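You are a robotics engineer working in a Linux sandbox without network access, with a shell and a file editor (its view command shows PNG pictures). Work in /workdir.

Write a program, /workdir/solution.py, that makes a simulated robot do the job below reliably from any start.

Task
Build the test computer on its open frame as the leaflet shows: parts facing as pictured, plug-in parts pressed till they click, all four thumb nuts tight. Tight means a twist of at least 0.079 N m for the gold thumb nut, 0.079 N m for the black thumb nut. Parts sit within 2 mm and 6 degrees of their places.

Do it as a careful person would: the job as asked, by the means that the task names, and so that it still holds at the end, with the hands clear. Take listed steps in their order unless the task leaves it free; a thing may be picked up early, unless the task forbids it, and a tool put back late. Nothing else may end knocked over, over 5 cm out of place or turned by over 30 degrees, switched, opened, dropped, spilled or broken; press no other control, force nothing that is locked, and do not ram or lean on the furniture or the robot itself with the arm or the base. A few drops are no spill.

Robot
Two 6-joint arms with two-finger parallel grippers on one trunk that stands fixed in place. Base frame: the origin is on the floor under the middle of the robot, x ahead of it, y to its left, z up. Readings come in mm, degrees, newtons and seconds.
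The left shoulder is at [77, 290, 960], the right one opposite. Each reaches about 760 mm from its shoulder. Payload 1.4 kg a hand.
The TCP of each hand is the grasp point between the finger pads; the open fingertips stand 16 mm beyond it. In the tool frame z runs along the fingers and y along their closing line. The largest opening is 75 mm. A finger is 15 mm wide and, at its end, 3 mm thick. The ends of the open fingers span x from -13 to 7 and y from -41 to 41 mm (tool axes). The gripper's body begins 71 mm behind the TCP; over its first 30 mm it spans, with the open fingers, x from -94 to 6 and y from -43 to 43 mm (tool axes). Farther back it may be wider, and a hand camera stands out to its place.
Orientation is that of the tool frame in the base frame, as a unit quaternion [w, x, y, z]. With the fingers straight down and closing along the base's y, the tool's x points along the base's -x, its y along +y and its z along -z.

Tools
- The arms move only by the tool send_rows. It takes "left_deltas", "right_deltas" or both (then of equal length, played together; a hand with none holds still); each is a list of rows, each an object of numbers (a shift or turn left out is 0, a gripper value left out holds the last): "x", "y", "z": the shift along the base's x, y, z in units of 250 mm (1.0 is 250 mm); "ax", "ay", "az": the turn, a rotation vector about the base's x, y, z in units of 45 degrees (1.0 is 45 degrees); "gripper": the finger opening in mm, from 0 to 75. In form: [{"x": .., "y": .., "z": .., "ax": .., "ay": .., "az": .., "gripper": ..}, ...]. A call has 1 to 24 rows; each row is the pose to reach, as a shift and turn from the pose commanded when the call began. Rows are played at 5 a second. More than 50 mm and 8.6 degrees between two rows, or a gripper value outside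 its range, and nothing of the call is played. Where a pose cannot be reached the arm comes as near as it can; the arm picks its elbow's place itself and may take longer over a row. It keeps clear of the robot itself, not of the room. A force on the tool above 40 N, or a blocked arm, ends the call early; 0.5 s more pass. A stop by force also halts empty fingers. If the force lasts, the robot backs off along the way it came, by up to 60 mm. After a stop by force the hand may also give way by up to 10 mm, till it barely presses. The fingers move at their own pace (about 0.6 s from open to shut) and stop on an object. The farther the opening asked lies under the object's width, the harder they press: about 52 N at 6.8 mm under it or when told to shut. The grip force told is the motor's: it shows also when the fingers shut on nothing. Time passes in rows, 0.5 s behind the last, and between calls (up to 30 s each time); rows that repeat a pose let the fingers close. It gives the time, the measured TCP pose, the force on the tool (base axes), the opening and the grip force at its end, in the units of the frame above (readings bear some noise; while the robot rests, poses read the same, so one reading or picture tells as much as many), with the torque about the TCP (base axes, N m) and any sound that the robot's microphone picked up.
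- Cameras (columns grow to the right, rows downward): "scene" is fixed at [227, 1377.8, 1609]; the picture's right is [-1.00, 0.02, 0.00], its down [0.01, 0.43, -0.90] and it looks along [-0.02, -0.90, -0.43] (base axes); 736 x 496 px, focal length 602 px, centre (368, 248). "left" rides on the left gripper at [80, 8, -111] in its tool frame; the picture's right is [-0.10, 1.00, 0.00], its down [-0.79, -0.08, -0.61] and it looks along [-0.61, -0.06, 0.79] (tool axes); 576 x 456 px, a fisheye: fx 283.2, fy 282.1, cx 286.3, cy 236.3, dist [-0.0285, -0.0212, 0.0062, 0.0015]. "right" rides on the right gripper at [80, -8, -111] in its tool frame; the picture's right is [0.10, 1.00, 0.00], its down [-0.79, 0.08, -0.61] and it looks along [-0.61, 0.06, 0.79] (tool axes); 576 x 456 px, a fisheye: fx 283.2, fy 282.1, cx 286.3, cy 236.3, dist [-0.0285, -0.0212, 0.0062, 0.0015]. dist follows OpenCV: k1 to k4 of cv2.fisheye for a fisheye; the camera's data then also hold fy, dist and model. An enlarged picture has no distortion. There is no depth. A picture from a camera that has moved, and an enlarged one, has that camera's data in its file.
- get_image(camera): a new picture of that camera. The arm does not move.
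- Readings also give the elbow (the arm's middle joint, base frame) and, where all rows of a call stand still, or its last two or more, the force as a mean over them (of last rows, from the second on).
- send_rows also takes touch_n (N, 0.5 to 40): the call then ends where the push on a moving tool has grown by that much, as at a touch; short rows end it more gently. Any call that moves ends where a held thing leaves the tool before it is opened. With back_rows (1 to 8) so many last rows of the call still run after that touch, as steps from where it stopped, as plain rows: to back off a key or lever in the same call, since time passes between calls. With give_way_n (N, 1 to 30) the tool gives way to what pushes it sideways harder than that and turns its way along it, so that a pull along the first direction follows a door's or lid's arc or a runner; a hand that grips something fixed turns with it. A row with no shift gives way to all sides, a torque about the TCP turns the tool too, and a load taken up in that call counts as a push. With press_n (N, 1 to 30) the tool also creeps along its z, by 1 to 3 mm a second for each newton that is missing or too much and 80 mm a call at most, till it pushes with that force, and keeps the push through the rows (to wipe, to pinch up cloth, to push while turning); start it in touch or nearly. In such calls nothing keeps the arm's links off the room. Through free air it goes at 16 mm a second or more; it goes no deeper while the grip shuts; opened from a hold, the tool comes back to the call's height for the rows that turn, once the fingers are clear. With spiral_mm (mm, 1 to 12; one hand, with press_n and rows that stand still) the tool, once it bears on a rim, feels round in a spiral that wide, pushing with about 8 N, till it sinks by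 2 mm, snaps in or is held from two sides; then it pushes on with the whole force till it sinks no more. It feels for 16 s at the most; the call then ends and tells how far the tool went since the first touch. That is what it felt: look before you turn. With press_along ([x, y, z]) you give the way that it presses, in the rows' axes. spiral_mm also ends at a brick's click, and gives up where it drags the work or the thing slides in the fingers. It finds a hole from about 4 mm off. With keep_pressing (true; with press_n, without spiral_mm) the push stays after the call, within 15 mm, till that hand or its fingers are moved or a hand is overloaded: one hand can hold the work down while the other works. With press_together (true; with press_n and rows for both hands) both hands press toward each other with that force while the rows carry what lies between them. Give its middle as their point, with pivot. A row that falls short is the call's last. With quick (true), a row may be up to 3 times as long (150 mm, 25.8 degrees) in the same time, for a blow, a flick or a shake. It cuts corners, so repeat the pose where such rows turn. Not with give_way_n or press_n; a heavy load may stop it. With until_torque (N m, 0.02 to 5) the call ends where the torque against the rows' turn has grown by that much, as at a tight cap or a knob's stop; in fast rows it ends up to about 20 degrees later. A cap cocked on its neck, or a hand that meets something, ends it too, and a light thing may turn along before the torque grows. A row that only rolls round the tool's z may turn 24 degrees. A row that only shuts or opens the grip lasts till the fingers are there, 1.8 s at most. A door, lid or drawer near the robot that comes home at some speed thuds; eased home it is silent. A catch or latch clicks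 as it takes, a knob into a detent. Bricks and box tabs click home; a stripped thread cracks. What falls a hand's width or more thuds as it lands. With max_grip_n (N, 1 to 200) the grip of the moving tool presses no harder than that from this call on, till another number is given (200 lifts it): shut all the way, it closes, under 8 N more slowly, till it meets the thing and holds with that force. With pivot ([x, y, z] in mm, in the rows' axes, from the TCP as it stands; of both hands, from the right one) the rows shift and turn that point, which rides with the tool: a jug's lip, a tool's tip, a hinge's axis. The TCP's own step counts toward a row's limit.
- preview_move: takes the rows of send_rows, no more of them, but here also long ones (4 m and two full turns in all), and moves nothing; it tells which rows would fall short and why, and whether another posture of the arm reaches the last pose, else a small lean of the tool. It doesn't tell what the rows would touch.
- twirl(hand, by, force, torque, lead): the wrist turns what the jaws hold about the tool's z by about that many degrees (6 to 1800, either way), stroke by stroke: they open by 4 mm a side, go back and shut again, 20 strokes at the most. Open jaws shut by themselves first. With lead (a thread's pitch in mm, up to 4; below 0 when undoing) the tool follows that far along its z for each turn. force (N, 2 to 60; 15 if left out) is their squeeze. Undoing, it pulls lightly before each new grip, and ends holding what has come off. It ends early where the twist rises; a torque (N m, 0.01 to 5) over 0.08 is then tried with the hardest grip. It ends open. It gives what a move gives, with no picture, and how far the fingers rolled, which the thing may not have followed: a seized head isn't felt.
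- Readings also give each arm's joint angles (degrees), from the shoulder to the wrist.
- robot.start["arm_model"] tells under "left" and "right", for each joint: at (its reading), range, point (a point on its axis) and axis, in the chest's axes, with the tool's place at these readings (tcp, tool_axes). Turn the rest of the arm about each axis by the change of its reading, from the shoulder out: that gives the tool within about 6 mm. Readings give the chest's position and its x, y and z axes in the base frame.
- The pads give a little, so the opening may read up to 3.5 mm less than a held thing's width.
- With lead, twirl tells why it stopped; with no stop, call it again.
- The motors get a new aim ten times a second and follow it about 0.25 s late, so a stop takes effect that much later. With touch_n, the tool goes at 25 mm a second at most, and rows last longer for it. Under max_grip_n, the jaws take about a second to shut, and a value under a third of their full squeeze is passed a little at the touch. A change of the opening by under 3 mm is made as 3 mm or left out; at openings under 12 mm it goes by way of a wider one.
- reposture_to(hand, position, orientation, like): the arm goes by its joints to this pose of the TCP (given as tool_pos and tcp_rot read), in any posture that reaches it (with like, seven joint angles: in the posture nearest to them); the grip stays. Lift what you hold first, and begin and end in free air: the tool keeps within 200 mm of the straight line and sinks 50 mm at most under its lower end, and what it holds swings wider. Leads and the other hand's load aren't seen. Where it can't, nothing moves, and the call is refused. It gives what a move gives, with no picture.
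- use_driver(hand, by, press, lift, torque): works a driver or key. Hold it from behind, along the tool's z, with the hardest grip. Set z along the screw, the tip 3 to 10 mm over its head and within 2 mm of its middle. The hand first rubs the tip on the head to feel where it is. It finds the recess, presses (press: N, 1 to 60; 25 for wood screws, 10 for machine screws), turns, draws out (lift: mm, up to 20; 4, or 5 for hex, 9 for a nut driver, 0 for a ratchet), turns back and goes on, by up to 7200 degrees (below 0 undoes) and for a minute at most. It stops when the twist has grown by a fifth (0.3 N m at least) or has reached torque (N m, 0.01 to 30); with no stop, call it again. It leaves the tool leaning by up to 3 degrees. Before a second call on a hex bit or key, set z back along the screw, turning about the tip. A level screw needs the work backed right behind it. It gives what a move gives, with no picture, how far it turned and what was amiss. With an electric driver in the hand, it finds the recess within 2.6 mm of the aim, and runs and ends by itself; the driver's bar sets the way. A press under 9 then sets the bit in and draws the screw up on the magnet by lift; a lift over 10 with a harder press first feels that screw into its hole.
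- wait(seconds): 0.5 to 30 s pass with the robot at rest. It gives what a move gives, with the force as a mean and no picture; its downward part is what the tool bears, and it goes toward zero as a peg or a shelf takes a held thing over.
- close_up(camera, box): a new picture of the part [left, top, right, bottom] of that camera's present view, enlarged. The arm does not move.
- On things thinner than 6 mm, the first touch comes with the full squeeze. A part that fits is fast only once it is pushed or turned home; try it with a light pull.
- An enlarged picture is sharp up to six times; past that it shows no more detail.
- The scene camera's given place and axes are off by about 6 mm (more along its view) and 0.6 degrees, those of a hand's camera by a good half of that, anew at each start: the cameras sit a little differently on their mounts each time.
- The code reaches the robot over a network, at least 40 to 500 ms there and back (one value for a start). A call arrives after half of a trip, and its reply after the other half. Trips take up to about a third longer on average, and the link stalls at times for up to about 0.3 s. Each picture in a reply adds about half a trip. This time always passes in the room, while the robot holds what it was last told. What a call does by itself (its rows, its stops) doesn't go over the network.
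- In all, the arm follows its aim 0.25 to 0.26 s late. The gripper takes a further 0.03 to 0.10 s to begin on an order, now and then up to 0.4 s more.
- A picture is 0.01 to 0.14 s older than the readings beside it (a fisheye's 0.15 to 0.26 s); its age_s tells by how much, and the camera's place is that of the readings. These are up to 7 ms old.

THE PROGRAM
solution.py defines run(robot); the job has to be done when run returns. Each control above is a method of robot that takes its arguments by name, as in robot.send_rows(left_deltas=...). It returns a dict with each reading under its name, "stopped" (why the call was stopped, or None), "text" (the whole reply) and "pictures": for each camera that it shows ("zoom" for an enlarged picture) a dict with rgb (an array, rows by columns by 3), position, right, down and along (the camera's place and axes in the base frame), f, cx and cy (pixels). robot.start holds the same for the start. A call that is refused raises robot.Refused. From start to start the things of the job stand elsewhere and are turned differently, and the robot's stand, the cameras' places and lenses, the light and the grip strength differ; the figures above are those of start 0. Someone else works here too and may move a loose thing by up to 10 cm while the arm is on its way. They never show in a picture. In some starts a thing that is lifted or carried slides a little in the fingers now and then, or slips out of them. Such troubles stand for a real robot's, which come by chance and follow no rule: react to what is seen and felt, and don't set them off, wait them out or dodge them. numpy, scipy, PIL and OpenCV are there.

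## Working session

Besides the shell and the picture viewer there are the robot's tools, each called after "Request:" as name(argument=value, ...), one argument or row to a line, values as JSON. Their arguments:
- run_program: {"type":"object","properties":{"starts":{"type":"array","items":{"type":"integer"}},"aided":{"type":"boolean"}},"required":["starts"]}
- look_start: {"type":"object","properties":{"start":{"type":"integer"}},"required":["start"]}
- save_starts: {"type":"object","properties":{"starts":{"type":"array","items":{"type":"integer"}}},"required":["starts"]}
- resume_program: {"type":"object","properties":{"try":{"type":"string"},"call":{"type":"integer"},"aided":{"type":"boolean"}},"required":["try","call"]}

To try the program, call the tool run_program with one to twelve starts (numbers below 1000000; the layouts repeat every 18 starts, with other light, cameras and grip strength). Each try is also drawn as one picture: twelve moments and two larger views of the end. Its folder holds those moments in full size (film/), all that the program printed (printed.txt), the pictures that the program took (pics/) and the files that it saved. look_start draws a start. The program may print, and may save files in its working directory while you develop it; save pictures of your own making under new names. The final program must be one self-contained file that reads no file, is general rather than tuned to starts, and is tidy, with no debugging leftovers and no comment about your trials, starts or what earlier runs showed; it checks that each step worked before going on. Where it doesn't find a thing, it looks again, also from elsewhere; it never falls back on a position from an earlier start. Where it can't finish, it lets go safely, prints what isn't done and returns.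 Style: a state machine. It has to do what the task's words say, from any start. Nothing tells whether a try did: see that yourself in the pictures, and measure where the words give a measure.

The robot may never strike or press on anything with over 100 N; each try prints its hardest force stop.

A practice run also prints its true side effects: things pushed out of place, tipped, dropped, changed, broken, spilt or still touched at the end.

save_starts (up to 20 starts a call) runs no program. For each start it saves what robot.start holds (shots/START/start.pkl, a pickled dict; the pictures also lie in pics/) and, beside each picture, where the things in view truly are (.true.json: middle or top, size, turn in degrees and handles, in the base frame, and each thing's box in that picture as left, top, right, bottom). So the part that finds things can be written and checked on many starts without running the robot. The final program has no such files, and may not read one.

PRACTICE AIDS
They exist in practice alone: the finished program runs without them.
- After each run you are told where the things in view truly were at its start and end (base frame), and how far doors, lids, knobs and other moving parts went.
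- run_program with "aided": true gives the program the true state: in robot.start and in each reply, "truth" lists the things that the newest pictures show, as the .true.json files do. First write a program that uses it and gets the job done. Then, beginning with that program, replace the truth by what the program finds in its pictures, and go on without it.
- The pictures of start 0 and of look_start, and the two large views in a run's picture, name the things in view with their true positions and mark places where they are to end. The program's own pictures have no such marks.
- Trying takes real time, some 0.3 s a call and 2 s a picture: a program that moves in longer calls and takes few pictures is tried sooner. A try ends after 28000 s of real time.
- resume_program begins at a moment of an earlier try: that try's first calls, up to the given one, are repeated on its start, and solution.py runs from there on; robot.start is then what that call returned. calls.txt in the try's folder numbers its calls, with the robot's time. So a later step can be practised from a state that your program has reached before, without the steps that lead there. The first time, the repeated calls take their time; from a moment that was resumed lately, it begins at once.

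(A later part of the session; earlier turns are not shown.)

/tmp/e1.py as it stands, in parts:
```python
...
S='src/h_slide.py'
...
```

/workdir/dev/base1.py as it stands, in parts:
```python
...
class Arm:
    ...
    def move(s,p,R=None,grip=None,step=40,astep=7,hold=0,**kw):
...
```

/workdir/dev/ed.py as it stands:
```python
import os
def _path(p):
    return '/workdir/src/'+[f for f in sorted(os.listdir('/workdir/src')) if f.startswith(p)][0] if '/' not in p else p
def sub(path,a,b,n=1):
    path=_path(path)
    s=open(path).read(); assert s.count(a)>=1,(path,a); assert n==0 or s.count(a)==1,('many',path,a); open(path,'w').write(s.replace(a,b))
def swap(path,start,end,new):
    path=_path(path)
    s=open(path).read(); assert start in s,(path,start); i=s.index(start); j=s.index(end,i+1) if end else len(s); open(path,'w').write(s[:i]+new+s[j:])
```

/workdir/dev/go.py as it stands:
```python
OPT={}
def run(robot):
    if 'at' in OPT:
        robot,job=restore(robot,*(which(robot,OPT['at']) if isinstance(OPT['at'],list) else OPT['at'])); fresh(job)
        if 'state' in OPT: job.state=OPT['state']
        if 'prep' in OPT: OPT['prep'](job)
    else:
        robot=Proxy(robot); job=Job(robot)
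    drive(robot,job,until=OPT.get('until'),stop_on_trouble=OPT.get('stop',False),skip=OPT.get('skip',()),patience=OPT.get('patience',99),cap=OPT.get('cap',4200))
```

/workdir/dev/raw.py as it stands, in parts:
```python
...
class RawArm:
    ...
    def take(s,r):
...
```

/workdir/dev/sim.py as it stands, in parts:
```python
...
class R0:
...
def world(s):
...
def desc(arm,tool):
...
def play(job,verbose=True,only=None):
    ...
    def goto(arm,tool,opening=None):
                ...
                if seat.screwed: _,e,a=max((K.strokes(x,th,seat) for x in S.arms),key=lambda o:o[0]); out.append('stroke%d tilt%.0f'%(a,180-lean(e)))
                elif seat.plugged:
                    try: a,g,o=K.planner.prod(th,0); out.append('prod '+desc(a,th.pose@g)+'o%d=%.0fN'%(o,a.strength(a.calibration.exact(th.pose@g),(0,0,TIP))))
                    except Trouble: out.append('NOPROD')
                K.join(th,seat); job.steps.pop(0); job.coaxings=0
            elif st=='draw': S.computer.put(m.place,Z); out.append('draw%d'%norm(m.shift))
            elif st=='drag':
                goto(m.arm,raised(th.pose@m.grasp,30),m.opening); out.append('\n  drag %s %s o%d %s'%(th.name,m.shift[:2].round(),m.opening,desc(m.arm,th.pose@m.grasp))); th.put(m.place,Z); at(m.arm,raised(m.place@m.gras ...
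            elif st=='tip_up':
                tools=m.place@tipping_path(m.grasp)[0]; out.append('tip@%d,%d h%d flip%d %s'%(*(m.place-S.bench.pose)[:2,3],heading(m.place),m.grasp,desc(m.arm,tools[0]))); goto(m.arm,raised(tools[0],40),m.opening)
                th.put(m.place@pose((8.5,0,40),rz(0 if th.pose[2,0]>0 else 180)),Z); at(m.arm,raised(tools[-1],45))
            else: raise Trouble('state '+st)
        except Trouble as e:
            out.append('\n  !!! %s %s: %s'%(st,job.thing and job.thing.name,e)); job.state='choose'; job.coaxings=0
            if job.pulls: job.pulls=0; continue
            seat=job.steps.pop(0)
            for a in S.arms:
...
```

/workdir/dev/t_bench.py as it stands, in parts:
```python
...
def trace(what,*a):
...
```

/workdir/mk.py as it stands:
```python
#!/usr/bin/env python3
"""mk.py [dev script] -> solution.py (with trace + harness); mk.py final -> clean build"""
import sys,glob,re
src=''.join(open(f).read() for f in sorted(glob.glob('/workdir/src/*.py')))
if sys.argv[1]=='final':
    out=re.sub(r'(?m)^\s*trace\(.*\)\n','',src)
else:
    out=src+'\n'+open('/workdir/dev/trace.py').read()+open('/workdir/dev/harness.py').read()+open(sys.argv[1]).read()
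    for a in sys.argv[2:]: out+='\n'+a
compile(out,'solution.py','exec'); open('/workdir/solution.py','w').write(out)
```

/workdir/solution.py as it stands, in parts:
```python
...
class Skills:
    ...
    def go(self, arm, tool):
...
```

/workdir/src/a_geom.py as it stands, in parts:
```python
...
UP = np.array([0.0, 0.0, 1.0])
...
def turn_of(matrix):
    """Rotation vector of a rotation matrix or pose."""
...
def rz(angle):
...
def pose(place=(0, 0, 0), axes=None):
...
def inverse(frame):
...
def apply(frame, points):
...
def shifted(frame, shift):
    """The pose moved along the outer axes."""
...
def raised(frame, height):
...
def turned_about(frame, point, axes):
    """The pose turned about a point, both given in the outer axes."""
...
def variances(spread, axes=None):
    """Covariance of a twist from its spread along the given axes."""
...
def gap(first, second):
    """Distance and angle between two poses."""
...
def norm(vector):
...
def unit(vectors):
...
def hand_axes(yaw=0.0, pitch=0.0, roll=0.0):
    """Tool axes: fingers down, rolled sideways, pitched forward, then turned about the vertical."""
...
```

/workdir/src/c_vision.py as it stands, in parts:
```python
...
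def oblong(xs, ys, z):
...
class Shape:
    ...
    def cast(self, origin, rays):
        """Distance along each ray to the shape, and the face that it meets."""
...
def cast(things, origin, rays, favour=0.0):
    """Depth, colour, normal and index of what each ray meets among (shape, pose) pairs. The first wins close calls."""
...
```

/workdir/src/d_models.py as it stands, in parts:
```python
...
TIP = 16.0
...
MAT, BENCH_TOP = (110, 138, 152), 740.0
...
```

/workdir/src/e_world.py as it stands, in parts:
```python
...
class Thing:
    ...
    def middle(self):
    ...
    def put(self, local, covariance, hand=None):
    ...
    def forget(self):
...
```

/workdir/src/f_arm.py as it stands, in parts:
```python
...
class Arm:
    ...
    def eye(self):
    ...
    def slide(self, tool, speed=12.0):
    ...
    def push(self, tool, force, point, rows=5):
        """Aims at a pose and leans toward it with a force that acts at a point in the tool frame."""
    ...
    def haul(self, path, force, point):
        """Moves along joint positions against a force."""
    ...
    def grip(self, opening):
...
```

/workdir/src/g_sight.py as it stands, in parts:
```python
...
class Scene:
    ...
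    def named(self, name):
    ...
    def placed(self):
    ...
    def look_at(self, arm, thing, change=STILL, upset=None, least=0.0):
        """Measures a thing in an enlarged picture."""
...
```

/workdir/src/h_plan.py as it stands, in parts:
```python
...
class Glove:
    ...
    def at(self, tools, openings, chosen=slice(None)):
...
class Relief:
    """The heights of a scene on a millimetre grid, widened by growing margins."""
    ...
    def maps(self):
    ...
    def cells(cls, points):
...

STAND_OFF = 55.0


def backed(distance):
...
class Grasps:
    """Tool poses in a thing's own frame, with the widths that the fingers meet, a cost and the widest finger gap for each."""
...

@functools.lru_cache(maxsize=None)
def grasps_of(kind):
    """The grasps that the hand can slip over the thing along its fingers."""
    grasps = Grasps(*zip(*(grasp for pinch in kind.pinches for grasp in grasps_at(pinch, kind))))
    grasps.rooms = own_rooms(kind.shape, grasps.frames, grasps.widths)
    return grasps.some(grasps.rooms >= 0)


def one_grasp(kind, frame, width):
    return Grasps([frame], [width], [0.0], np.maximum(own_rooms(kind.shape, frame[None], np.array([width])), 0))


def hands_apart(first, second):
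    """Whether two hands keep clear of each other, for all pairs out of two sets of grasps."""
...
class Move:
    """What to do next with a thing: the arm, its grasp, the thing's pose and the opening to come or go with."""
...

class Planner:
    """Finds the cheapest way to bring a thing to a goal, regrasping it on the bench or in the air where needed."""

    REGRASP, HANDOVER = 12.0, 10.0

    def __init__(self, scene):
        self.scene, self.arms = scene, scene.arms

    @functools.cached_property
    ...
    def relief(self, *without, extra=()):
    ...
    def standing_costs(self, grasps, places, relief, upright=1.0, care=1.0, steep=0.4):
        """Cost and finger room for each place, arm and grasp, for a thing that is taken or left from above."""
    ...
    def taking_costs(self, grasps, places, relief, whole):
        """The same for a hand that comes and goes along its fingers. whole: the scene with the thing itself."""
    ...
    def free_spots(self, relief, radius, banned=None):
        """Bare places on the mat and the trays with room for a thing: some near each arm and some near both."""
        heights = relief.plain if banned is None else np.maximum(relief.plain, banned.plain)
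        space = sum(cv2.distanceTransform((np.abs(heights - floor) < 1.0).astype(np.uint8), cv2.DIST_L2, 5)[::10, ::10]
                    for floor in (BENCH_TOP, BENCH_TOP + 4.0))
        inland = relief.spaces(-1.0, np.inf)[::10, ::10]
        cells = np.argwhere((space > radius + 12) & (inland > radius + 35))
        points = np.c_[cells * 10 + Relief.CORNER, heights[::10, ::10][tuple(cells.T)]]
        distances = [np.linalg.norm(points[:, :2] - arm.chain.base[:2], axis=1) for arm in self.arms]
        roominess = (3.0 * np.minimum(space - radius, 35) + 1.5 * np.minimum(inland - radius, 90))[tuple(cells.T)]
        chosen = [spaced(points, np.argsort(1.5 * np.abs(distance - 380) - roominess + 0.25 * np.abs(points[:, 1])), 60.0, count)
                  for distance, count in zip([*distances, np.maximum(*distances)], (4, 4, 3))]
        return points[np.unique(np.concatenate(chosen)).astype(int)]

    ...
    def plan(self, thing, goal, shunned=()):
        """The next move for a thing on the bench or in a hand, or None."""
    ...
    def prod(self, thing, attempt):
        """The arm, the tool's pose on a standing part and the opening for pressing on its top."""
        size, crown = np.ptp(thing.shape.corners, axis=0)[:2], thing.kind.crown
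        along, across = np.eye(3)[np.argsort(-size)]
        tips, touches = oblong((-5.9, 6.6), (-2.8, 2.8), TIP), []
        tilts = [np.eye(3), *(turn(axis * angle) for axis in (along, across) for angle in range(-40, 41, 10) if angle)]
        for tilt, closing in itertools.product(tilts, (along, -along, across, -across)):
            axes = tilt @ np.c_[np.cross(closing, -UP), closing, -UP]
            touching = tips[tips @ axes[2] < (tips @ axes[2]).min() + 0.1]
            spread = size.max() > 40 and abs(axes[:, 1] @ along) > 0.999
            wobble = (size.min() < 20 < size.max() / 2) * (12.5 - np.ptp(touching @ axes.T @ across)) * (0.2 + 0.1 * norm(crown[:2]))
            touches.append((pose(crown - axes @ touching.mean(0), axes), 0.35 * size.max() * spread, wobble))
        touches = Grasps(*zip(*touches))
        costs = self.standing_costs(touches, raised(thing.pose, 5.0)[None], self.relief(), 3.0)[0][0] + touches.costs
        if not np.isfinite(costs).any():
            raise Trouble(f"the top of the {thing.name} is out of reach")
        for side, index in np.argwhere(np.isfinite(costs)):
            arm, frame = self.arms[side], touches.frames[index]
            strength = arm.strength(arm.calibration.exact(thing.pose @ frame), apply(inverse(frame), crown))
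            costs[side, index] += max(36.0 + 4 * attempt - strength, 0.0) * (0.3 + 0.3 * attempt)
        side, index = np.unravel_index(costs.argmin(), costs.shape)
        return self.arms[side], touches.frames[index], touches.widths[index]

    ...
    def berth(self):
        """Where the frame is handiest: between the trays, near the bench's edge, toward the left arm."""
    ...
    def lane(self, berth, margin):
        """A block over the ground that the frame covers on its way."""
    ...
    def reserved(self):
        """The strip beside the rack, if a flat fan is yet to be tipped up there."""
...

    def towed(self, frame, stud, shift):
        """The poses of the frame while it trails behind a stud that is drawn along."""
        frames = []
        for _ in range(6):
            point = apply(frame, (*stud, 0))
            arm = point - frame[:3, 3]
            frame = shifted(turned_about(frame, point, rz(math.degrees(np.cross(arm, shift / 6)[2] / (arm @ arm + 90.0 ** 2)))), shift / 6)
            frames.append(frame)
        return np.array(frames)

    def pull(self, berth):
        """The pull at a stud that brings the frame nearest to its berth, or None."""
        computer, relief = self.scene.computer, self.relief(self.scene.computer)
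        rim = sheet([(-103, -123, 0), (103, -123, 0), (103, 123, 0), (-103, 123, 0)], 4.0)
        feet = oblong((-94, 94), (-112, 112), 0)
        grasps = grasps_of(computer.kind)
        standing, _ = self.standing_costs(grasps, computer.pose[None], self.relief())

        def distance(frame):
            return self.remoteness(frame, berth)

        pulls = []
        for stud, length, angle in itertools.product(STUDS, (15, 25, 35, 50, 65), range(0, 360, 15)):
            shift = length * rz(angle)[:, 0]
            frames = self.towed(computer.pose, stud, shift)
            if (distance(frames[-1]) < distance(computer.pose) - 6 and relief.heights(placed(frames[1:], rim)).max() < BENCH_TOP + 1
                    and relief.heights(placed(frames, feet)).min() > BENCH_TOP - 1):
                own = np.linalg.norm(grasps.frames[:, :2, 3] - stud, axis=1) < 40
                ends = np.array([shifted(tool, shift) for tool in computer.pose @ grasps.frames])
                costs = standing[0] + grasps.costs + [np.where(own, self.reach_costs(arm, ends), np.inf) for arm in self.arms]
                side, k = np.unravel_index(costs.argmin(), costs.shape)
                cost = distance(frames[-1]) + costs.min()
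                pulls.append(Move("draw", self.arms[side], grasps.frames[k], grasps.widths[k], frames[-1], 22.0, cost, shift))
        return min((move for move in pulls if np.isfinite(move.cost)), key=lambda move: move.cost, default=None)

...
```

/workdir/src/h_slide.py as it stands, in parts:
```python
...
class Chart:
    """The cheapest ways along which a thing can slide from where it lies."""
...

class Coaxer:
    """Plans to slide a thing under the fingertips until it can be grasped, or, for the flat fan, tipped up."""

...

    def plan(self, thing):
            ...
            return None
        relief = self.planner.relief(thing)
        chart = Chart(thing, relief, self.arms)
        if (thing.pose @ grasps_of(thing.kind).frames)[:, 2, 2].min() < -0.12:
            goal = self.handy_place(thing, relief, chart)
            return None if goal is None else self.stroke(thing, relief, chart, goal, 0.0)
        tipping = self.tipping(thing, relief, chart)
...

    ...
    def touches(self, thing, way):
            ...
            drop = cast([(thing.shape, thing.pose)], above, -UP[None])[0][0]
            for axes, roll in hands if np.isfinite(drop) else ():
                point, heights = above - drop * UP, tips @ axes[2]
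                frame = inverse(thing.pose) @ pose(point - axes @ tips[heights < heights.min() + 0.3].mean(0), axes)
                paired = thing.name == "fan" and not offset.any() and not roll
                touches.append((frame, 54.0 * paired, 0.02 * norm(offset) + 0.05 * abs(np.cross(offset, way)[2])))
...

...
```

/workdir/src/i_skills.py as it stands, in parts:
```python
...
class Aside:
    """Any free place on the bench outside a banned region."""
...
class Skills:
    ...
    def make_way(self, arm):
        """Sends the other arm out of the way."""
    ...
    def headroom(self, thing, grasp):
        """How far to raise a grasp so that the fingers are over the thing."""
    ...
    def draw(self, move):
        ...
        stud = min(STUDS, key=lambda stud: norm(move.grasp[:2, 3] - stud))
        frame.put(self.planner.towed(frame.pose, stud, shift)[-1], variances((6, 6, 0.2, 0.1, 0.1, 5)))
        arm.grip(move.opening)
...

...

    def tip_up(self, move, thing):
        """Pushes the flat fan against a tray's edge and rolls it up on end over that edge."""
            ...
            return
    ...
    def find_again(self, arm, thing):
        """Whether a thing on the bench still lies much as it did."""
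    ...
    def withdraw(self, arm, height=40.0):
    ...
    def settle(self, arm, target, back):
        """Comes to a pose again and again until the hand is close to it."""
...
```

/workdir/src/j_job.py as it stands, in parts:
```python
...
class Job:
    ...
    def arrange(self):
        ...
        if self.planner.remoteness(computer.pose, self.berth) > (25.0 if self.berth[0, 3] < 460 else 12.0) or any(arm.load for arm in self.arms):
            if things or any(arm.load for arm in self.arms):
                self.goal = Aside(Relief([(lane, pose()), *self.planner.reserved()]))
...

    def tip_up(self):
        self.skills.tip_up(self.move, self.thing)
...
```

```bash
cd /workdir && cat > /tmp/e4.py <<'EOF'
exec(open('dev/ed.py').read())
P='/workdir/src/h_plan.py'; S='/workdir/src/h_slide.py'
swap(P,'    def towed(self','    def pull(self','')
sub(P,'''            frames = self.towed(computer.pose, stud, shift)
''','''            frames = towed(computer, apply(computer.pose, (*stud, 0)), shift)
''')
sub(P,'''class Planner:''','''def towed(thing, point, shift, steps=6):
    """The poses of a thing on the bench while one of its points is moved along."""
    frames, frame, gyration = [], thing.pose, 0.57 * thing.shape.radius
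    for k in range(steps):
        arm = (point + k * shift / steps - apply(frame, thing.kind.centre)) * (1, 1, 0)
        swing = math.degrees(np.cross(arm, shift / steps)[2] / (arm @ arm + gyration ** 2))
        frame = shifted(turned_about(frame, point + k * shift / steps, rz(swing)), shift / steps)
        frames.append(frame)
    return np.array(frames)


class Planner:''')
sub('i','''        frame.put(self.planner.towed(frame.pose, stud, shift)[-1], variances((6, 6, 0.2, 0.1, 0.1, 5)))''',
'''        frame.put(towed(frame, apply(frame.pose, (*stud, 0)), shift)[-1], variances((6, 6, 0.2, 0.1, 0.1, 5)))''')
sub(S,'''        relief = self.planner.relief(thing)
        chart = Chart(thing, relief, self.arms)
''','''        relief = self.planner.relief(thing)
        if np.ptp(apply(thing.pose, thing.shape.corners)[:, 2]) > 35:
            return self.shove(thing, relief)
        chart = Chart(thing, relief, self.arms)
''')
sub(S,'''        tips, touches = oblong((-5.9, 6.6), (-2.8, 2.8), TIP), []
        hands = [(hand_axes(yaw, pitch) @ rz(roll), roll) for yaw, pitch, roll in itertools.product(
            range(-90, 91, 15), (0, 15, 30, 45, 55, 64), (0, 60, -60, 90, -90, 115, -115))]
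''','''        touches = []
''')
sub(S,'''            for axes, roll in hands if np.isfinite(drop) else ():
                point, heights = above - drop * UP, tips @ axes[2]
                frame = inverse(thing.pose) @ pose(point - axes @ tips[heights < heights.min() + 0.3].mean(0), axes)
''','''            for pointing, roll in pointings() if np.isfinite(drop) else ():
                frame = inverse(thing.pose) @ shifted(pointing, above - drop * UP)
''')
sub(S,'''class Coaxer:
    """Plans to slide a thing under the fingertips until''','''@functools.lru_cache(maxsize=None)
def pointings():
    """Poses of a shut hand whose lowest point is the origin, each with its roll."""
    result = []
    for yaw, pitch, roll in itertools.product(range(-90, 91, 15), (0, 15, 30, 45, 55, 64), (0, 60, -60, 90, -90, 115, -115)):
        axes = hand_axes(yaw, pitch) @ rz(roll)
        tips = SHUT_TIPS @ axes.T
        result.append((pose(-tips[tips[:, 2] < tips[:, 2].min() + 0.3].mean(0), axes), roll))
    return result


class Coaxer:
    """Plans to slide a thing with the fingertips until''')
sub(P,'''        tips, touches = oblong((-5.9, 6.6), (-2.8, 2.8), TIP), []
''','''        tips, touches = SHUT_TIPS, []
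''')
sub(P,'''STAND_OFF = 55.0
''','''STAND_OFF = 55.0
SHUT_TIPS = oblong((-5.9, 6.6), (-2.8, 2.8), TIP)
''')
open(S,'a').write('''
    def walls(self, thing):
        """Points on a thing's steep sides that a fingertip can come down to, each with a way to push there."""
        own, span = Relief([(thing.shape, thing.pose)], self.planner.bare), np.arange(-thing.shape.radius - 10, thing.shape.radius)
        for angle, aside in itertools.product(range(0, 360, 20), span[::9]):
            way = rz(angle)[:, 0]
            line = thing.middle + aside * np.cross(UP, way) + np.outer(span, way)
            heights = own.heights(line)
            steep = heights[3:] - heights[:-3] > 14
            for k in np.flatnonzero(steep[:-1] & ~steep[1:]):
                for height in {heights[k + 3] - 9.0, np.clip(BENCH_TOP + 22.0, heights[k] + 5.0, heights[k + 3] - 9.0)}:
                    start = np.r_[line[k, :2], height] - 9.0 * way
                    (far,), _, (normal,), _ = cast([(thing.shape, thing.pose)], start, way[None])
                    if far < 20 and normal @ way < -0.75:
                        yield start, start + far * way, way

    def shove(self, thing, relief):
        """The sideways push after which a tall thing is likely to be easiest to grasp."""
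        planner, grasps, step, pushes = self.planner, grasps_of(thing.kind), 13.0, []
        snags = relief.maps[1].take(relief.cells(apply(thing.pose, thing.kind.skin))) - apply(thing.pose, thing.kind.skin)[:, 2]
        for start, contact, way in self.walls(thing):
            places = towed(thing, contact, 6 * step * way)
            points = placed(places, thing.kind.skin)
            snag = (relief.maps[1].take(relief.cells(points)) - points[..., 2] - np.maximum(snags, 1.0)).max(1)
            free = (snag < 6.0) & (relief.heights(points).min(1) > BENCH_TOP - 1) & [gap(thing.pose, place)[1] < 55 for place in places]
            places = places[:np.argmin([*free, False])]
            if len(places) >= 2:
                ease = sum(share * np.minimum((planner.taking_costs(grasps, places, ground, ground)[0] + grasps.costs).min((1, 2)), 16.0)
                           for share, ground in ((1.0, relief), (0.4, planner.bare)))
                reach = np.min([np.linalg.norm(apply(arm.chain.base[None] * 0 + 1 if False else np.eye(4), placed(places, thing.shape.middle[None])[:, 0]) - arm.chain.base, axis=1) for arm in self.arms], axis=0)
                costs = np.convolve(np.r_[22.4, ease, ease[-1] + 3.0], (0.3, 0.45, 0.25), "valid") + 0.02 * np.abs(reach - 480)
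                costs += np.maximum.accumulate(np.maximum(snag[:len(places)], 0)) + 0.03 * (contact[2] - BENCH_TOP)
                k = costs.argmin()
                pushes.append((costs[k], start, contact - start + (k + 1) * step * way, places[k]))
        whole, moves = planner.relief(), []
        hands = Grasps([frame for frame, _ in pointings()], np.zeros(len(pointings())), np.zeros(len(pointings())))
        for cost, start, shift, place in sorted(pushes, key=lambda push: push[0]):
            costs = np.maximum(*(planner.standing_costs(hands, pose(point)[None], ground)[0][0]
                                 for point, ground in ((start, whole), (start + shift, relief))))
            side, k = np.unravel_index(costs.argmin(), costs.shape)
            if np.isfinite(costs.min()) and len(moves) < 12:
                grasp = inverse(thing.pose) @ shifted(hands.frames[k], start)
                moves.append(Move("shove", self.arms[side], grasp, 0.0, place, 0.0, cost + 0.5 * costs.min(), shift))
        return min(moves, key=lambda move: move.cost, default=None)
''')
sub(S,'''                reach = np.min([np.linalg.norm(apply(arm.chain.base[None] * 0 + 1 if False else np.eye(4), placed(places, thing.shape.middle[None])[:, 0]) - arm.chain.base, axis=1) for arm in self.arms], axis=0)
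''','''                middles = placed(places, thing.shape.middle[None])[:, 0]
                reach = np.min([np.linalg.norm(middles - arm.chain.base, axis=1) for arm in self.arms], axis=0)
''')
sub(S,'''            if np.isfinite(costs.min()) and len(moves) < 12:
                grasp = inverse(thing.pose) @ shifted(hands.frames[k], start)
                moves.append(Move("shove", self.arms[side], grasp, 0.0, place, 0.0, cost + 0.5 * costs.min(), shift))
''','''            if np.isfinite(costs.min()):
                grasp = inverse(thing.pose) @ shifted(hands.frames[k], start)
                moves.append(Move("shove", self.arms[side], grasp, 0.0, place, 0.0, cost + 0.5 * costs.min(), shift))
            if len(moves) == 12:
                break
''')
sub('i','''    def tip_up(self, move, thing):''','''    def shove(self, move, thing):
        """Pushes a thing along from the side with the shut fingertips."""
        arm, tips = move.arm, np.array([0.0, 0.0, TIP])
        self.make_way(arm)
        arm.grip(0)
        self.go(arm, raised(thing.pose @ move.grasp, self.headroom(thing, move.grasp)))
        if not self.find_again(arm, thing):
            return
        start = thing.pose @ move.grasp
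        self.settle(arm, lambda: raised(start, 12.0), 10.0 * UP)
        arm.slide(start, 4.0)
        arm.haul(arm.line(start, shifted(start, move.shift)), 1.2 * unit(move.shift), tips)
        trace("shoved", move.shift, apply(arm.tool, tips) - apply(start, tips), arm.force)
        arm.slide(shifted(arm.tool, -3.0 * unit(move.shift)), 3.0)
        self.withdraw(arm, self.headroom(thing, move.grasp) + 10.0)
        arm.grip(75)
        thing.put(move.place, variances((8, 8, 2.0, 3.0, 3.0, 10)))
        if not self.scene.look_at(arm, thing, least=0.5):
            thing.forget()

    def tip_up(self, move, thing):''')
sub('j','''    def tip_up(self):''','''    def shove(self):
        self.skills.shove(self.move, self.thing)
        return "choose"

    def tip_up(self):''')
sub('/workdir/dev/sim.py','''            elif st=='tip_up':''','''            elif st=='shove':
                goto(m.arm,raised(th.pose@m.grasp,40),0.); out.append('\\n  shove %s at %s by %s turn %.0f %s c%.0f'%(th.name,apply(m.grasp,(0,0,TIP)).round(),m.shift[:2].round(),turn_of(m.place@inverse(th.pose))[2],desc(m.arm,th.pose@m.grasp),m.cost)); at(m.arm,raised(shifted(th.pose@m.grasp,m.shift),60)); th.put(m.place,Z)
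            elif st=='tip_up':''')
EOF
python3 /tmp/e4.py; grep -n -A22 "^def cast" src/c_vision.py src/d_models.py | cut -c1-170; grep -n "self.radius\|self.middle" src/c_vision.py | head -4; cat > /tmp/c2.py <<'EOF'
import sys
A=sys.argv[1:]; sys.argv=sys.argv[:1]
__name__='x'
exec(open('/workdir/dev/sim.py').read())
for s in map(int,A):
    job=world(s); S=job.scene; c=S.named('cooler')[0]; P=job.planner
    print(S.computer.shape.radius,c.shape.radius,S.computer.kind.centre)
    S.computer.put(P.berth(),np.zeros((6,6)))
    g=grasps_of(c.kind)
    for it in range(3):
        t=time.time(); m=Coaxer(P).plan(c)
        if m is None: print(s,'none'); break
        print(s,'%.0fs'%(time.time()-t),'at',apply(m.grasp,(0,0,TIP)).round(),'by',m.shift.round(),'turn %.0f'%turn_of(m.place@inverse(c.pose))[2],desc(m.arm,c.pose@m.grasp),'cost %.1f'%m.cost)
        c.put(m.place,np.zeros((6,6)))
        cost,_=P.taking_costs(g,c.pose[None],P.relief(c),P.relief()); cost=cost[0]+g.costs; print('   ->',c.middle.round(),np.isfinite(cost).sum(),'%.1f'%cost.min())
        if cost.min()<9: break
EOF
export OMP_NUM_THREADS=1; python3 /tmp/c2.py 1 12 & python3 /tmp/c2.py 5 14; wait
```

```text
src/c_vision.py:129:def cast(things, origin, rays, favour=0.0):
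src/c_vision.py-130-    """Depth, colour, normal and index of what each ray meets among (shape, pose) pairs. The first wins close calls."""
src/c_vision.py-131-    depth, which = np.full(len(rays), np.inf), np.full(len(rays), -1)
src/c_vision.py-132-    colour, normal = np.full((len(rays), 3), np.nan), np.zeros((len(rays), 3))
src/c_vision.py-133-    for k, (shape, frame) in enumerate(things):
src/c_vision.py-134-        toward = apply(frame, shape.middle) - origin
src/c_vision.py-135-        chosen = np.flatnonzero(toward @ toward - (rays @ toward) ** 2 <= shape.radius ** 2)
src/c_vision.py-136-        if len(chosen):
src/c_vision.py-137-            reach, face = shape.cast(apply(inverse(frame), origin), rays[chosen] @ frame[:3, :3])
src/c_vision.py-138-            hit = reach < depth[chosen] - favour * (which[chosen] == 0)
src/c_vision.py-139-            chosen, face = chosen[hit], face[hit]
src/c_vision.py-140-            depth[chosen], which[chosen] = reach[hit], k
src/c_vision.py-141-            colour[chosen], normal[chosen] = shape.colours[face], shape.normals[face] @ frame[:3, :3].T
src/c_vision.py-142-    return depth, colour, normal, which
src/c_vision.py-143-
src/c_vision.py-144-
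src/c_vision.py-145-# ------------------------------------------------------------------ pictures
src/c_vision.py-146-
src/c_vision.py-147-def sample(image, pixels):
src/c_vision.py-148-    """Bilinear samples of an image at pixel positions of any leading shape."""
src/c_vision.py-149-    flat = np.asarray(pixels, np.float32).reshape(-1, 2)
src/c_vision.py-150-    count = len(flat)
src/c_vision.py-151-    flat = np.vstack([flat, np.zeros((-count % 512, 2), np.float32)]).reshape(-1, 512, 2)
96:        self.middle, self.radius = (self.low + self.high) / 2, norm(self.high - self.low) / 2
386:        self.middle = apply(guess, shape.middle)
392:        return twisted(self.guess, self.middle, self.twist)
423:        self.slopes = np.vstack([outline.slopes(self.middle) * outline.grain for outline in outlines])
  (missing black nut )
157.05314387174806 77.1695049873977 [ 0.   0.  16.3]
1 2s at [ 15. -54. 105.] by [ 71. -26.   0.] turn -36 r45/83 cost 15.6
   -> [ 655. -152.  774.] 2 4.2
157.05314387174806 77.1695049873977 [ 0.   0.  16.3]
12 3s at [-10.  26.  10.] by [ 39. -67.   0.] turn 33 r30/65 cost 16.7
   -> [ 711. -262.  770.] 6 6.8
157.05314387174806 77.1695049873977 [ 0.   0.  16.3]
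5 3s at [ 15. -48.  94.] by [ 48. -40.   0.] turn -12 r45/70 cost 23.1
   -> [ 757. -230.  770.] 2 10.5
5 4s at [ -3. -49.  89.] by [ 28. -23.   0.] turn -6 r45/59 cost 21.6
   -> [ 771. -249.  770.] 2 10.4
5 4s at [23. -5. 27.] by [-39. -68.   0.] turn 7 r55/47 cost 21.7
   -> [ 737. -304.  770.] 2 7.9
157.05314387174806 77.1695049873977 [ 0.   0.  16.3]
14 2s at [  1. -52.  35.] by [13. 74.  0.] turn 31 r55/68 cost 13.7
   -> [652.  41. 771.] 5 4.0
```

```bash
cd /workdir && cat > /tmp/e5.py <<'EOF'
exec(open('dev/ed.py').read())
S='/workdir/src/h_slide.py'
swap(S,'''                ease = sum(share''','''                costs += np.maximum.accumulate''','''                costs = np.convolve(np.r_[22.4, self.unease(thing, places, relief), 22.4], (0.3, 0.5, 0.2), "valid")
                middles = placed(places, thing.shape.middle[None])[:, 0, :2]
                reach = np.min([np.linalg.norm(middles - arm.chain.base[:2], axis=1) for arm in self.arms], axis=0)
                costs += 0.02 * np.abs(reach - 450) + 0.1 * np.maximum(reach - 640, 0)
''')
sub(S,'''    def shove(self, thing, relief):''','''    def unease(self, thing, places, relief):
        """How hard a thing is to grasp at some places, going by its best few grasps with and without its neighbours."""
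        grasps, result = grasps_of(thing.kind), 0.0
        for share, ground in ((1.0, relief), (0.4, self.planner.bare)):
            costs = (self.planner.taking_costs(grasps, places, ground, ground)[0] + grasps.costs).reshape(len(places), -1)
            result += share * np.minimum(np.sort(costs)[:, :3], 16.0).mean(1)
        return result

    def shove(self, thing, relief):''')
sub(S,'planner, grasps, step, pushes = self.planner, grasps_of(thing.kind), 13.0, []','planner, step, pushes = self.planner, 13.0, []')
EOF
python3 /tmp/e5.py; export OMP_NUM_THREADS=1; python3 /tmp/c2.py 1 12 & python3 /tmp/c2.py 5 13; wait
cat > /tmp/c3.py <<'EOF'
import sys
sys.argv=sys.argv[:1]
__name__='x'
exec(open('/workdir/dev/sim.py').read())
job=world(7); S=job.scene; P=job.planner
print([(t.name,t.middle.round().tolist()) for t in S.things if 'nut' in t.name])
berth=P.berth(); print(berth[:3,3]); lane=P.lane(berth,22.); ban=Relief([(lane,pose()),*P.reserved()])
for t in S.named('gold nut'):
    g=grasps_of(t.kind); c,_=P.taking_costs(g,t.pose[None],P.relief(t),P.relief()); c=c[0]+g.costs; print(t.middle.round(),np.isfinite(c).sum(1),c.min(1))
    print(P.free_spots(P.relief(t),0.8*t.shape.radius,ban).round())
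    m=P.plan(t,Aside(ban)); print(m and (m.action,m.cost))
EOF
python3 /tmp/c3.py
```

```text
  (missing black nut )
157.05314387174806 77.1695049873977 [ 0.   0.  16.3]
1 2s at [ 14. -53.  69.] by [ 59. -21.   0.] turn -18 r30/74 cost 17.3
   -> [ 673. -159.  774.] 4 4.1
157.05314387174806 77.1695049873977 [ 0.   0.  16.3]
12 4s at [-10.  26.  10.] by [ 39. -67.   0.] turn 33 r30/65 cost 19.2
   -> [ 711. -262.  770.] 6 6.8
157.05314387174806 77.1695049873977 [ 0.   0.  16.3]
5 4s at [23.  2. 28.] by [-20. -35.   0.] turn -2 r45/49 cost 30.5
   -> [ 716. -215.  770.] 0 inf
5 3s at [ 13. -49.  85.] by [46. 17.  0.] turn -25 r45/75 cost 26.4
   -> [ 729. -209.  770.] 2 6.5
157.05314387174806 77.1695049873977 [ 0.   0.  16.3]
13 2s at [ 19.  36. 121.] by [ 14. -79.   0.] turn -34 r45/50 cost 16.6
   -> [ 683. -331.  767.] 6 6.4
[('gold nut', [472.0, 283.0, 747.0]), ('gold nut', [392.0, 433.0, 747.0]), ('black nut', [484.0, 238.0, 747.0]), ('black nut', [440.0, 205.0, 747.0])]
[481. 203. 740.]
[472. 283. 747.] [151   3] [ 1.6  10.98]
[[ 510. -150.  744.]
 [ 520. -150.  744.]
 [ 520.  -90.  744.]
 [ 630.  -90.  744.]
 [ 670. -140.  744.]
 [ 740. -240.  740.]
 [ 740.  370.  740.]]
('pick', np.float64(7.925577108387505))
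[392. 433. 747.] [171   0] [1.53  inf]
[[ 510. -150.  744.]
 [ 520. -150.  744.]
 [ 520.  -90.  744.]
 [ 630.  -90.  744.]
 [ 670. -140.  744.]
 [ 740. -240.  740.]
 [ 740.  370.  740.]]
('pick', np.float64(7.945217151656234))
```

```bash
cd /workdir && cat > /tmp/e6.py <<'EOF'
exec(open('dev/ed.py').read())
P='/workdir/src/h_plan.py'
sub(P,'(space > radius + 12) & (inland > radius + 35)','(space > radius + 10) & (inland > radius + 24)')
sub('j','''            if things or any(arm.load for arm in self.arms):''','''            if things and self.troubles < 3 or any(arm.load for arm in self.arms):''')
EOF
python3 /tmp/e6.py
./mk.py dev/go.py "OPT.update(patience=5)"; export OMP_NUM_THREADS=1; (nice -n 19 python3 dev/sim.py 7 0 2 3 4 8 9 10 12 13 15 16 17 1 5 > /tmp/simlog.txt 2>&1 &)
```

```text
(no output)
```

Request:
run_program(
  starts=[23,24],
)

```text
start 23: the program ran to its end; ended at 2603 s after 1115 calls; force stops 0; side effects: none; picture: runs/049_start23/film.png
truly, at the start (base frame, mm): open test frame middle [621.0, 75.0, 756.0], turned -96.0 degrees; bare mainboard middle [615.0, 345.0, 776.0], turned -90.0 degrees; desktop processor middle [465.0, 405.0, 758.0], turned -90.0 degrees; contact frame middle [465.0, 310.0, 759.0], turned -90.0 degrees; gold thumb nut middle [390.0, -74.0, 747.0], turned -19.0 degrees; black thumb nut middle [449.0, 171.0, 747.0], turned -129.0 degrees; purple memory module middle [449.0, -160.0, 760.0], turned -90.0 degrees; gold thumb nut middle [527.0, 230.0, 747.0], turned 111.0 degrees; black thumb nut middle [429.0, 69.0, 747.0], turned 93.0 degrees; purple memory module middle [490.0, -160.0, 760.0], turned -90.0 degrees; chipset heat sink middle [432.0, 13.0, 749.0], turned 159.0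 degrees; start button module middle [522.0, -359.0, 748.0], turned -139.0 degrees; plug-in power module middle [470.0, -277.0, 763.0], turned -90.0 degrees; tower cooler middle [728.0, -193.0, 770.0], turned 167.0 degrees; cooler fan middle [552.0, -130.0, 784.0], turned -90.0 degrees; slim graphics card middle [615.0, -280.0, 783.0], turned -90.0 degrees
truly, at the end (base frame, mm): open test frame middle [491.0, 101.0, 756.0], turned -88.0 degrees; bare mainboard middle [490.0, 121.0, 777.0], turned -88.0 degrees; desktop processor middle [450.0, 429.0, 753.0], turned 28.0 degrees; contact frame middle [506.0, 110.0, 772.0], turned -88.0 degrees; gold thumb nut middle [415.0, 40.0, 770.0], turned -7.0 degrees; black thumb nut middle [505.0, 152.0, 783.0], turned -121.0 degrees; purple memory module middle [446.0, 120.0, 781.0], turned -88.0 degrees; gold thumb nut middle [409.0, 196.0, 770.0], turned -20.0 degrees; black thumb nut middle [508.0, 68.0, 783.0], turned 92.0 degrees; purple memory module middle [427.0, 119.0, 781.0], turned -88.0 degrees; chipset heat sink middle [475.0, 174.0, 774.0], turned -178.0 degrees; start button module middle [522.0, -361.0, 748.0], turned -139.0 degrees; plug-in power module middle [489.0, 45.0, 784.0], turned -89.0 degrees; tower cooler middle [494.0, 110.0, 821.0], turned -88.0 degrees; cooler fan middle [552.0, -130.0, 784.0], turned -90.0 degrees; slim graphics card middle [615.0, -279.0, 783.0], turned -90.0 degrees
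]
close_on miss [ 1.81 -0.19 -0.99]
close_on miss [ 1.3   1.42 -0.07]
gripped 36.7 37.0
choose cooler hand_over left 36.12 51.8 [-0.25 -0.82 -0.52] [370.3  -86.32 957.26]
== checkpoint 1068 hand_over cooler t=2470 real=4015
353 meas cooler        ok  q0.52 s0.44 c0.61 n306 su2.3 tw[-1.8 -1.1 -0.1 -0.1  0.5  1.8] @[371.  -88.8 957.3]
354 meas cooler        ok  q0.76 s0.78 c0.74 n418 su2.4 tw[-4.9 -1.3 -3.   0.5  0.5  0.3] @[366.9 -90.  953.8]
355 meas cooler        ok  q0.71 s0.71 c0.71 n357 su1.0 tw[-0.4 -0.4  0.1 -0.   0.  -0. ] @[367.4 -90.5 956.3]
close_on miss [ 2.79 -0.38  0.38]
close_on miss [ 1.27 -1.15 -0.99]
gripped 35.6 35.8
choose cooler put_down left 21.8 49.2 [ 0.82  0.18 -0.54] [685.08  -5.08 751.8 ]
== checkpoint 1083 put_down cooler t=2518 real=4099
356 meas cooler        ok  q0.66 s0.67 c0.64 n379 su1.6 tw[-0.7  1.   1.   0.2  0.2  0.3] @[686.9  -4.  780.9]
choose cooler pick left 6.72 49.2 [ 0.24 -0.62 -0.74] [681.05  -4.69 751.8 ]
== checkpoint 1091 pick cooler t=2544 real=4138
357 meas cooler        ok  q0.62 s0.64 c0.60 n441 su1.3 tw[ 0.3 -1.  -1.4  0.5  1.1  0. ] @[680.8  -5.4 749.5]
358 meas cooler        ok  q0.62 s0.63 c0.61 n424 su1.8 tw[-0.2 -1.4 -0.1 -0.   0.  -0.1] @[680.8  -6.6 750.4]
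close_on miss [ 1.73  1.56 -1.73]
close_on miss [ 0.67 -1.03 -0.49]
gripped 35.6 35.8
choose cooler deliver left 2.03 49.2 [ 0.   -0.25 -0.97] [496.78 109.02 769.96]
== checkpoint 1101 deliver cooler t=2570 real=4167
359 meas frame         ok  q0.56 s0.59 c0.54 n220 su1.3 tw[ 1.4 -0.7  1.  -0.2 -0.2  0. ] @[482.4  99.6 741.3]
360 meas cooler        ok  q0.64 s0.68 c0.61 n358 su0.9 tw[ 0.3  0.1 -0.4  0.3 -0.4  0. ] @[498.8 109.4 789.6]
361 meas frame         ok  q0.51 s0.57 c0.46 n235 su1.1 tw[-0.2  0.5  0.1  0.   0.  -0. ] @[480.7 100.9 740.3]
362 meas cooler        ok  q0.64 s0.68 c0.61 n388 su0.3 tw[ 0.  0.  0. -0. -0. -0.] @[498.9 107.9 777.8]
hover [ 1.98 -1.34] 7.55 7.96 [-0.23 -1.37  2.4  -1.46 -0.39  0.13]
hover [ 0.23 -0.65] 9.62 10.05 [-0.14 -0.97  2.16 -1.58 -0.18 -0.18]
lower [ 1.42 -0.8 ] [4.32 4.62] [ 1.9 -0.2 -2.2] 
bear 4.0 [-0.77  0.8 ] [1.22 2.36] [ 0.  -0.3 -1.5] 
lower [-0.29  0.1 ] [1.16 1.74] [ 0.9 -0.6 -0.8] 
bear 6.0 [-0.54  0.39] [0.61 1.72] [0.3 1.1 2.4] 
bear 12.0 [-1.13  1.75] [-1.3   0.42] [-2.8  0.5  7.9] 
   #1112 send_rows ['heard: snap'] None []
bear 18.0 [-0.79  1.62] [-4.   -1.76] [-1.6  0.4 14.7] heard: snap
   #1114 send_rows ['heard: pop'] None []
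== checkpoint 1115 check cooler t=2603 real=4263
!!!! TIME CAP

start 24: the program ran to its end; ended at 2257 s after 936 calls; force stops 0; side effects: wpc drive is still touched; picture: runs/049_start24/film.png
truly, at the start (base frame, mm): open test frame middle [495.0, 35.0, 756.0], turned -90.0 degrees; bare mainboard middle [515.0, 295.0, 776.0], turned -90.0 degrees; desktop processor middle [360.0, 358.0, 758.0], turned -92.0 degrees; contact frame middle [365.0, 260.0, 759.0], turned -90.0 degrees; gold thumb nut middle [627.0, 28.0, 747.0], turned -25.0 degrees; black thumb nut middle [310.0, -27.0, 747.0], turned -75.0 degrees; purple memory module middle [349.0, -210.0, 760.0], turned -90.0 degrees; gold thumb nut middle [635.0, 197.0, 747.0], turned -111.0 degrees; black thumb nut middle [347.0, 7.0, 747.0], turned -97.0 degrees; purple memory module middle [390.0, -210.0, 760.0], turned -90.0 degrees; chipset heat sink middle [297.0, -230.0, 749.0], turned 53.0 degrees; start button module middle [308.0, -82.0, 748.0], turned 54.0 degrees; plug-in power module middle [370.0, -327.0, 763.0], turned -90.0 degrees; tower cooler middle [612.0, -171.0, 773.0], turned -138.0 degrees; cooler fan middle [534.0, -427.0, 752.0], turned -5.0 degrees; slim graphics card middle [515.0, -330.0, 783.0], turned -90.0 degrees
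truly, at the end (base frame, mm): open test frame middle [462.0, 53.0, 756.0], turned -94.0 degrees; bare mainboard middle [464.0, 73.0, 777.0], turned -94.0 degrees; contact frame middle [479.0, 60.0, 772.0], turned -94.0 degrees; gold thumb nut middle [380.0, 1.0, 770.0], turned -63.0 degrees; purple memory module middle [401.0, 78.0, 781.0], turned -94.0 degrees; gold thumb nut middle [391.0, 156.0, 770.0], turned -147.0 degrees; black thumb nut middle [482.0, 102.0, 783.0], turned -60.0 degrees; purple memory module middle [420.0, 76.0, 781.0], turned -94.0 degrees; chipset heat sink middle [454.0, 127.0, 774.0], turned 85.0 degrees; start button module middle [393.0, -42.0, 762.0], turned 86.0 degrees; plug-in power module middle [454.0, -2.0, 784.0], turned -95.0 degrees; tower cooler middle [463.0, 61.0, 824.0], turned -94.0 degrees; cooler fan middle [445.0, 62.0, 840.0], turned -94.0 degrees; slim graphics card middle [515.0, -330.0, 783.0], turned -90.0 degrees; test drive middle [493.0, -273.0, 835.0], turned -90.0 degrees; yellow power lead middle [528.0, -520.0, 743.0]
-55.8 762.3]
   #898 send_rows [] None ["left hand out of reach, approached as far as the arm can: row 9 (row 9: the arm would meet the robot's body; short by 5.0 mm and 0.0 degrees)"]
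Trouble in 'put_down': the left arm was stopped: out of reach
== checkpoint 899 recover button t=2183 real=4085
choose button pick right 3.14 29.4 [ 0.  0. -1.] [302.33 -61.52 740.  ]
== checkpoint 902 pick button t=2189 real=4091
254 meas button        ok  q0.75 s0.85 c0.66 n459 su1.0 tw[-0.5  0.7  2.   0.2 -0.2  0.1] @[301.9 -60.8 742. ]
255 meas button        ok  q0.64 s0.82 c0.50 n520 su0.6 tw[-0.3 -0.1  0.9  0.1  0.  -0. ] @[301.8 -61.1 741.2]
close_on miss [3.86 2.05 1.34]
close_on miss [1.3  1.4  0.31]
gripped 15.2 16.0
choose button deliver right 1.1 29.4 [-0. -0. -1.] [381.58 -43.64 752.  ]
== checkpoint 912 deliver button t=2212 real=4117
256 meas frame         ok  q0.67 s0.65 c0.69 n332 su1.0 tw[-0.1  0.2  0.9  0.1  0.   0.1] @[450.2  51.  741.6]
257 meas button        ok  q0.64 s0.66 c0.61 n335 su0.8 tw[ 0.2 -0.2  1.   0.1 -0.2 -0. ] @[382.6 -42.1 776.1]
258 meas frame         ok  q0.71 s0.69 c0.72 n317 su1.2 tw[-0.2  0.2 -0.3  0.  -0.   0.1] @[450.1  50.9 740.4]
259 meas button        ok  q0.63 s0.61 c0.65 n362 su0.3 tw[-0.4 -0.   0.6  0.  -0.  -0. ] @[380.8 -43.4 762.2]
hover [ 0.42 -0.28] 9.55 9.66 [-0.04  0.44 -0.51  0.37  0.14  0.32]
lower [-0.5  -0.04] [2.4  2.43] [-0.3 -0.9  1. ] 
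lower [-0.59 -0.74] [2.1  2.18] [-0.2  0.5  3. ] 
bear 6.0 [-0.97 -0.32] [0.61 0.67] [-0.2  0.7  3.7] 
bear 12.0 [-1.03 -0.26] [-0.02  0.04] [-2.2 -1.   9.2] 
bear 18.0 [-0.81 -0.3 ] [-0.83 -0.75] [-1.5 -1.3 16.1] 
bear 23.0 [-0.58 -0.22] [-1.3  -1.15] [-0.7 -1.7 20.4] 
   #923 send_rows ['heard: snap'] None []
bear 27.0 [-0.74  0.82] [-2.73 -2.53] [-2.  -1.9 24.6] heard: snap
== checkpoint 926 check button t=2239 real=4192
260 meas frame         ok  q0.75 s0.71 c0.80 n566 su0.7 tw[-0.3  0.4  0.1  0.1  0.   0. ] @[450.   51.2 740.8]
261 meas button        ok  q0.71 s0.71 c0.71 n343 su0.7 tw[-0.8 -0.   1.4 -0.2 -0.1  0.1] @[380.7 -43.7 753.4]
inspect [0.07 0.07] -0.02 0.07
choose drive pick right 3.17 20.4 [ 0.26 -0.   -0.97] [ 484.25 -274.61  744.19]
== checkpoint 928 pick drive t=2241 real=4195
262 meas drive         ok  q0.73 s0.73 c0.72 n340 su1.0 tw[-0.4 -1.  -0.4  0.1  0.1  0. ] @[ 483.8 -275.5  743.7]
263 meas drive         ok  q0.58 s0.64 c0.52 n321 su0.4 tw[ 0.   0.1  0.2 -0.   0.1  0. ] @[ 484.2 -274.9  744.4]
close_on miss [0.19 0.75 0.38]
gripped 6.3 7.0
!!!! TIME CAP
```

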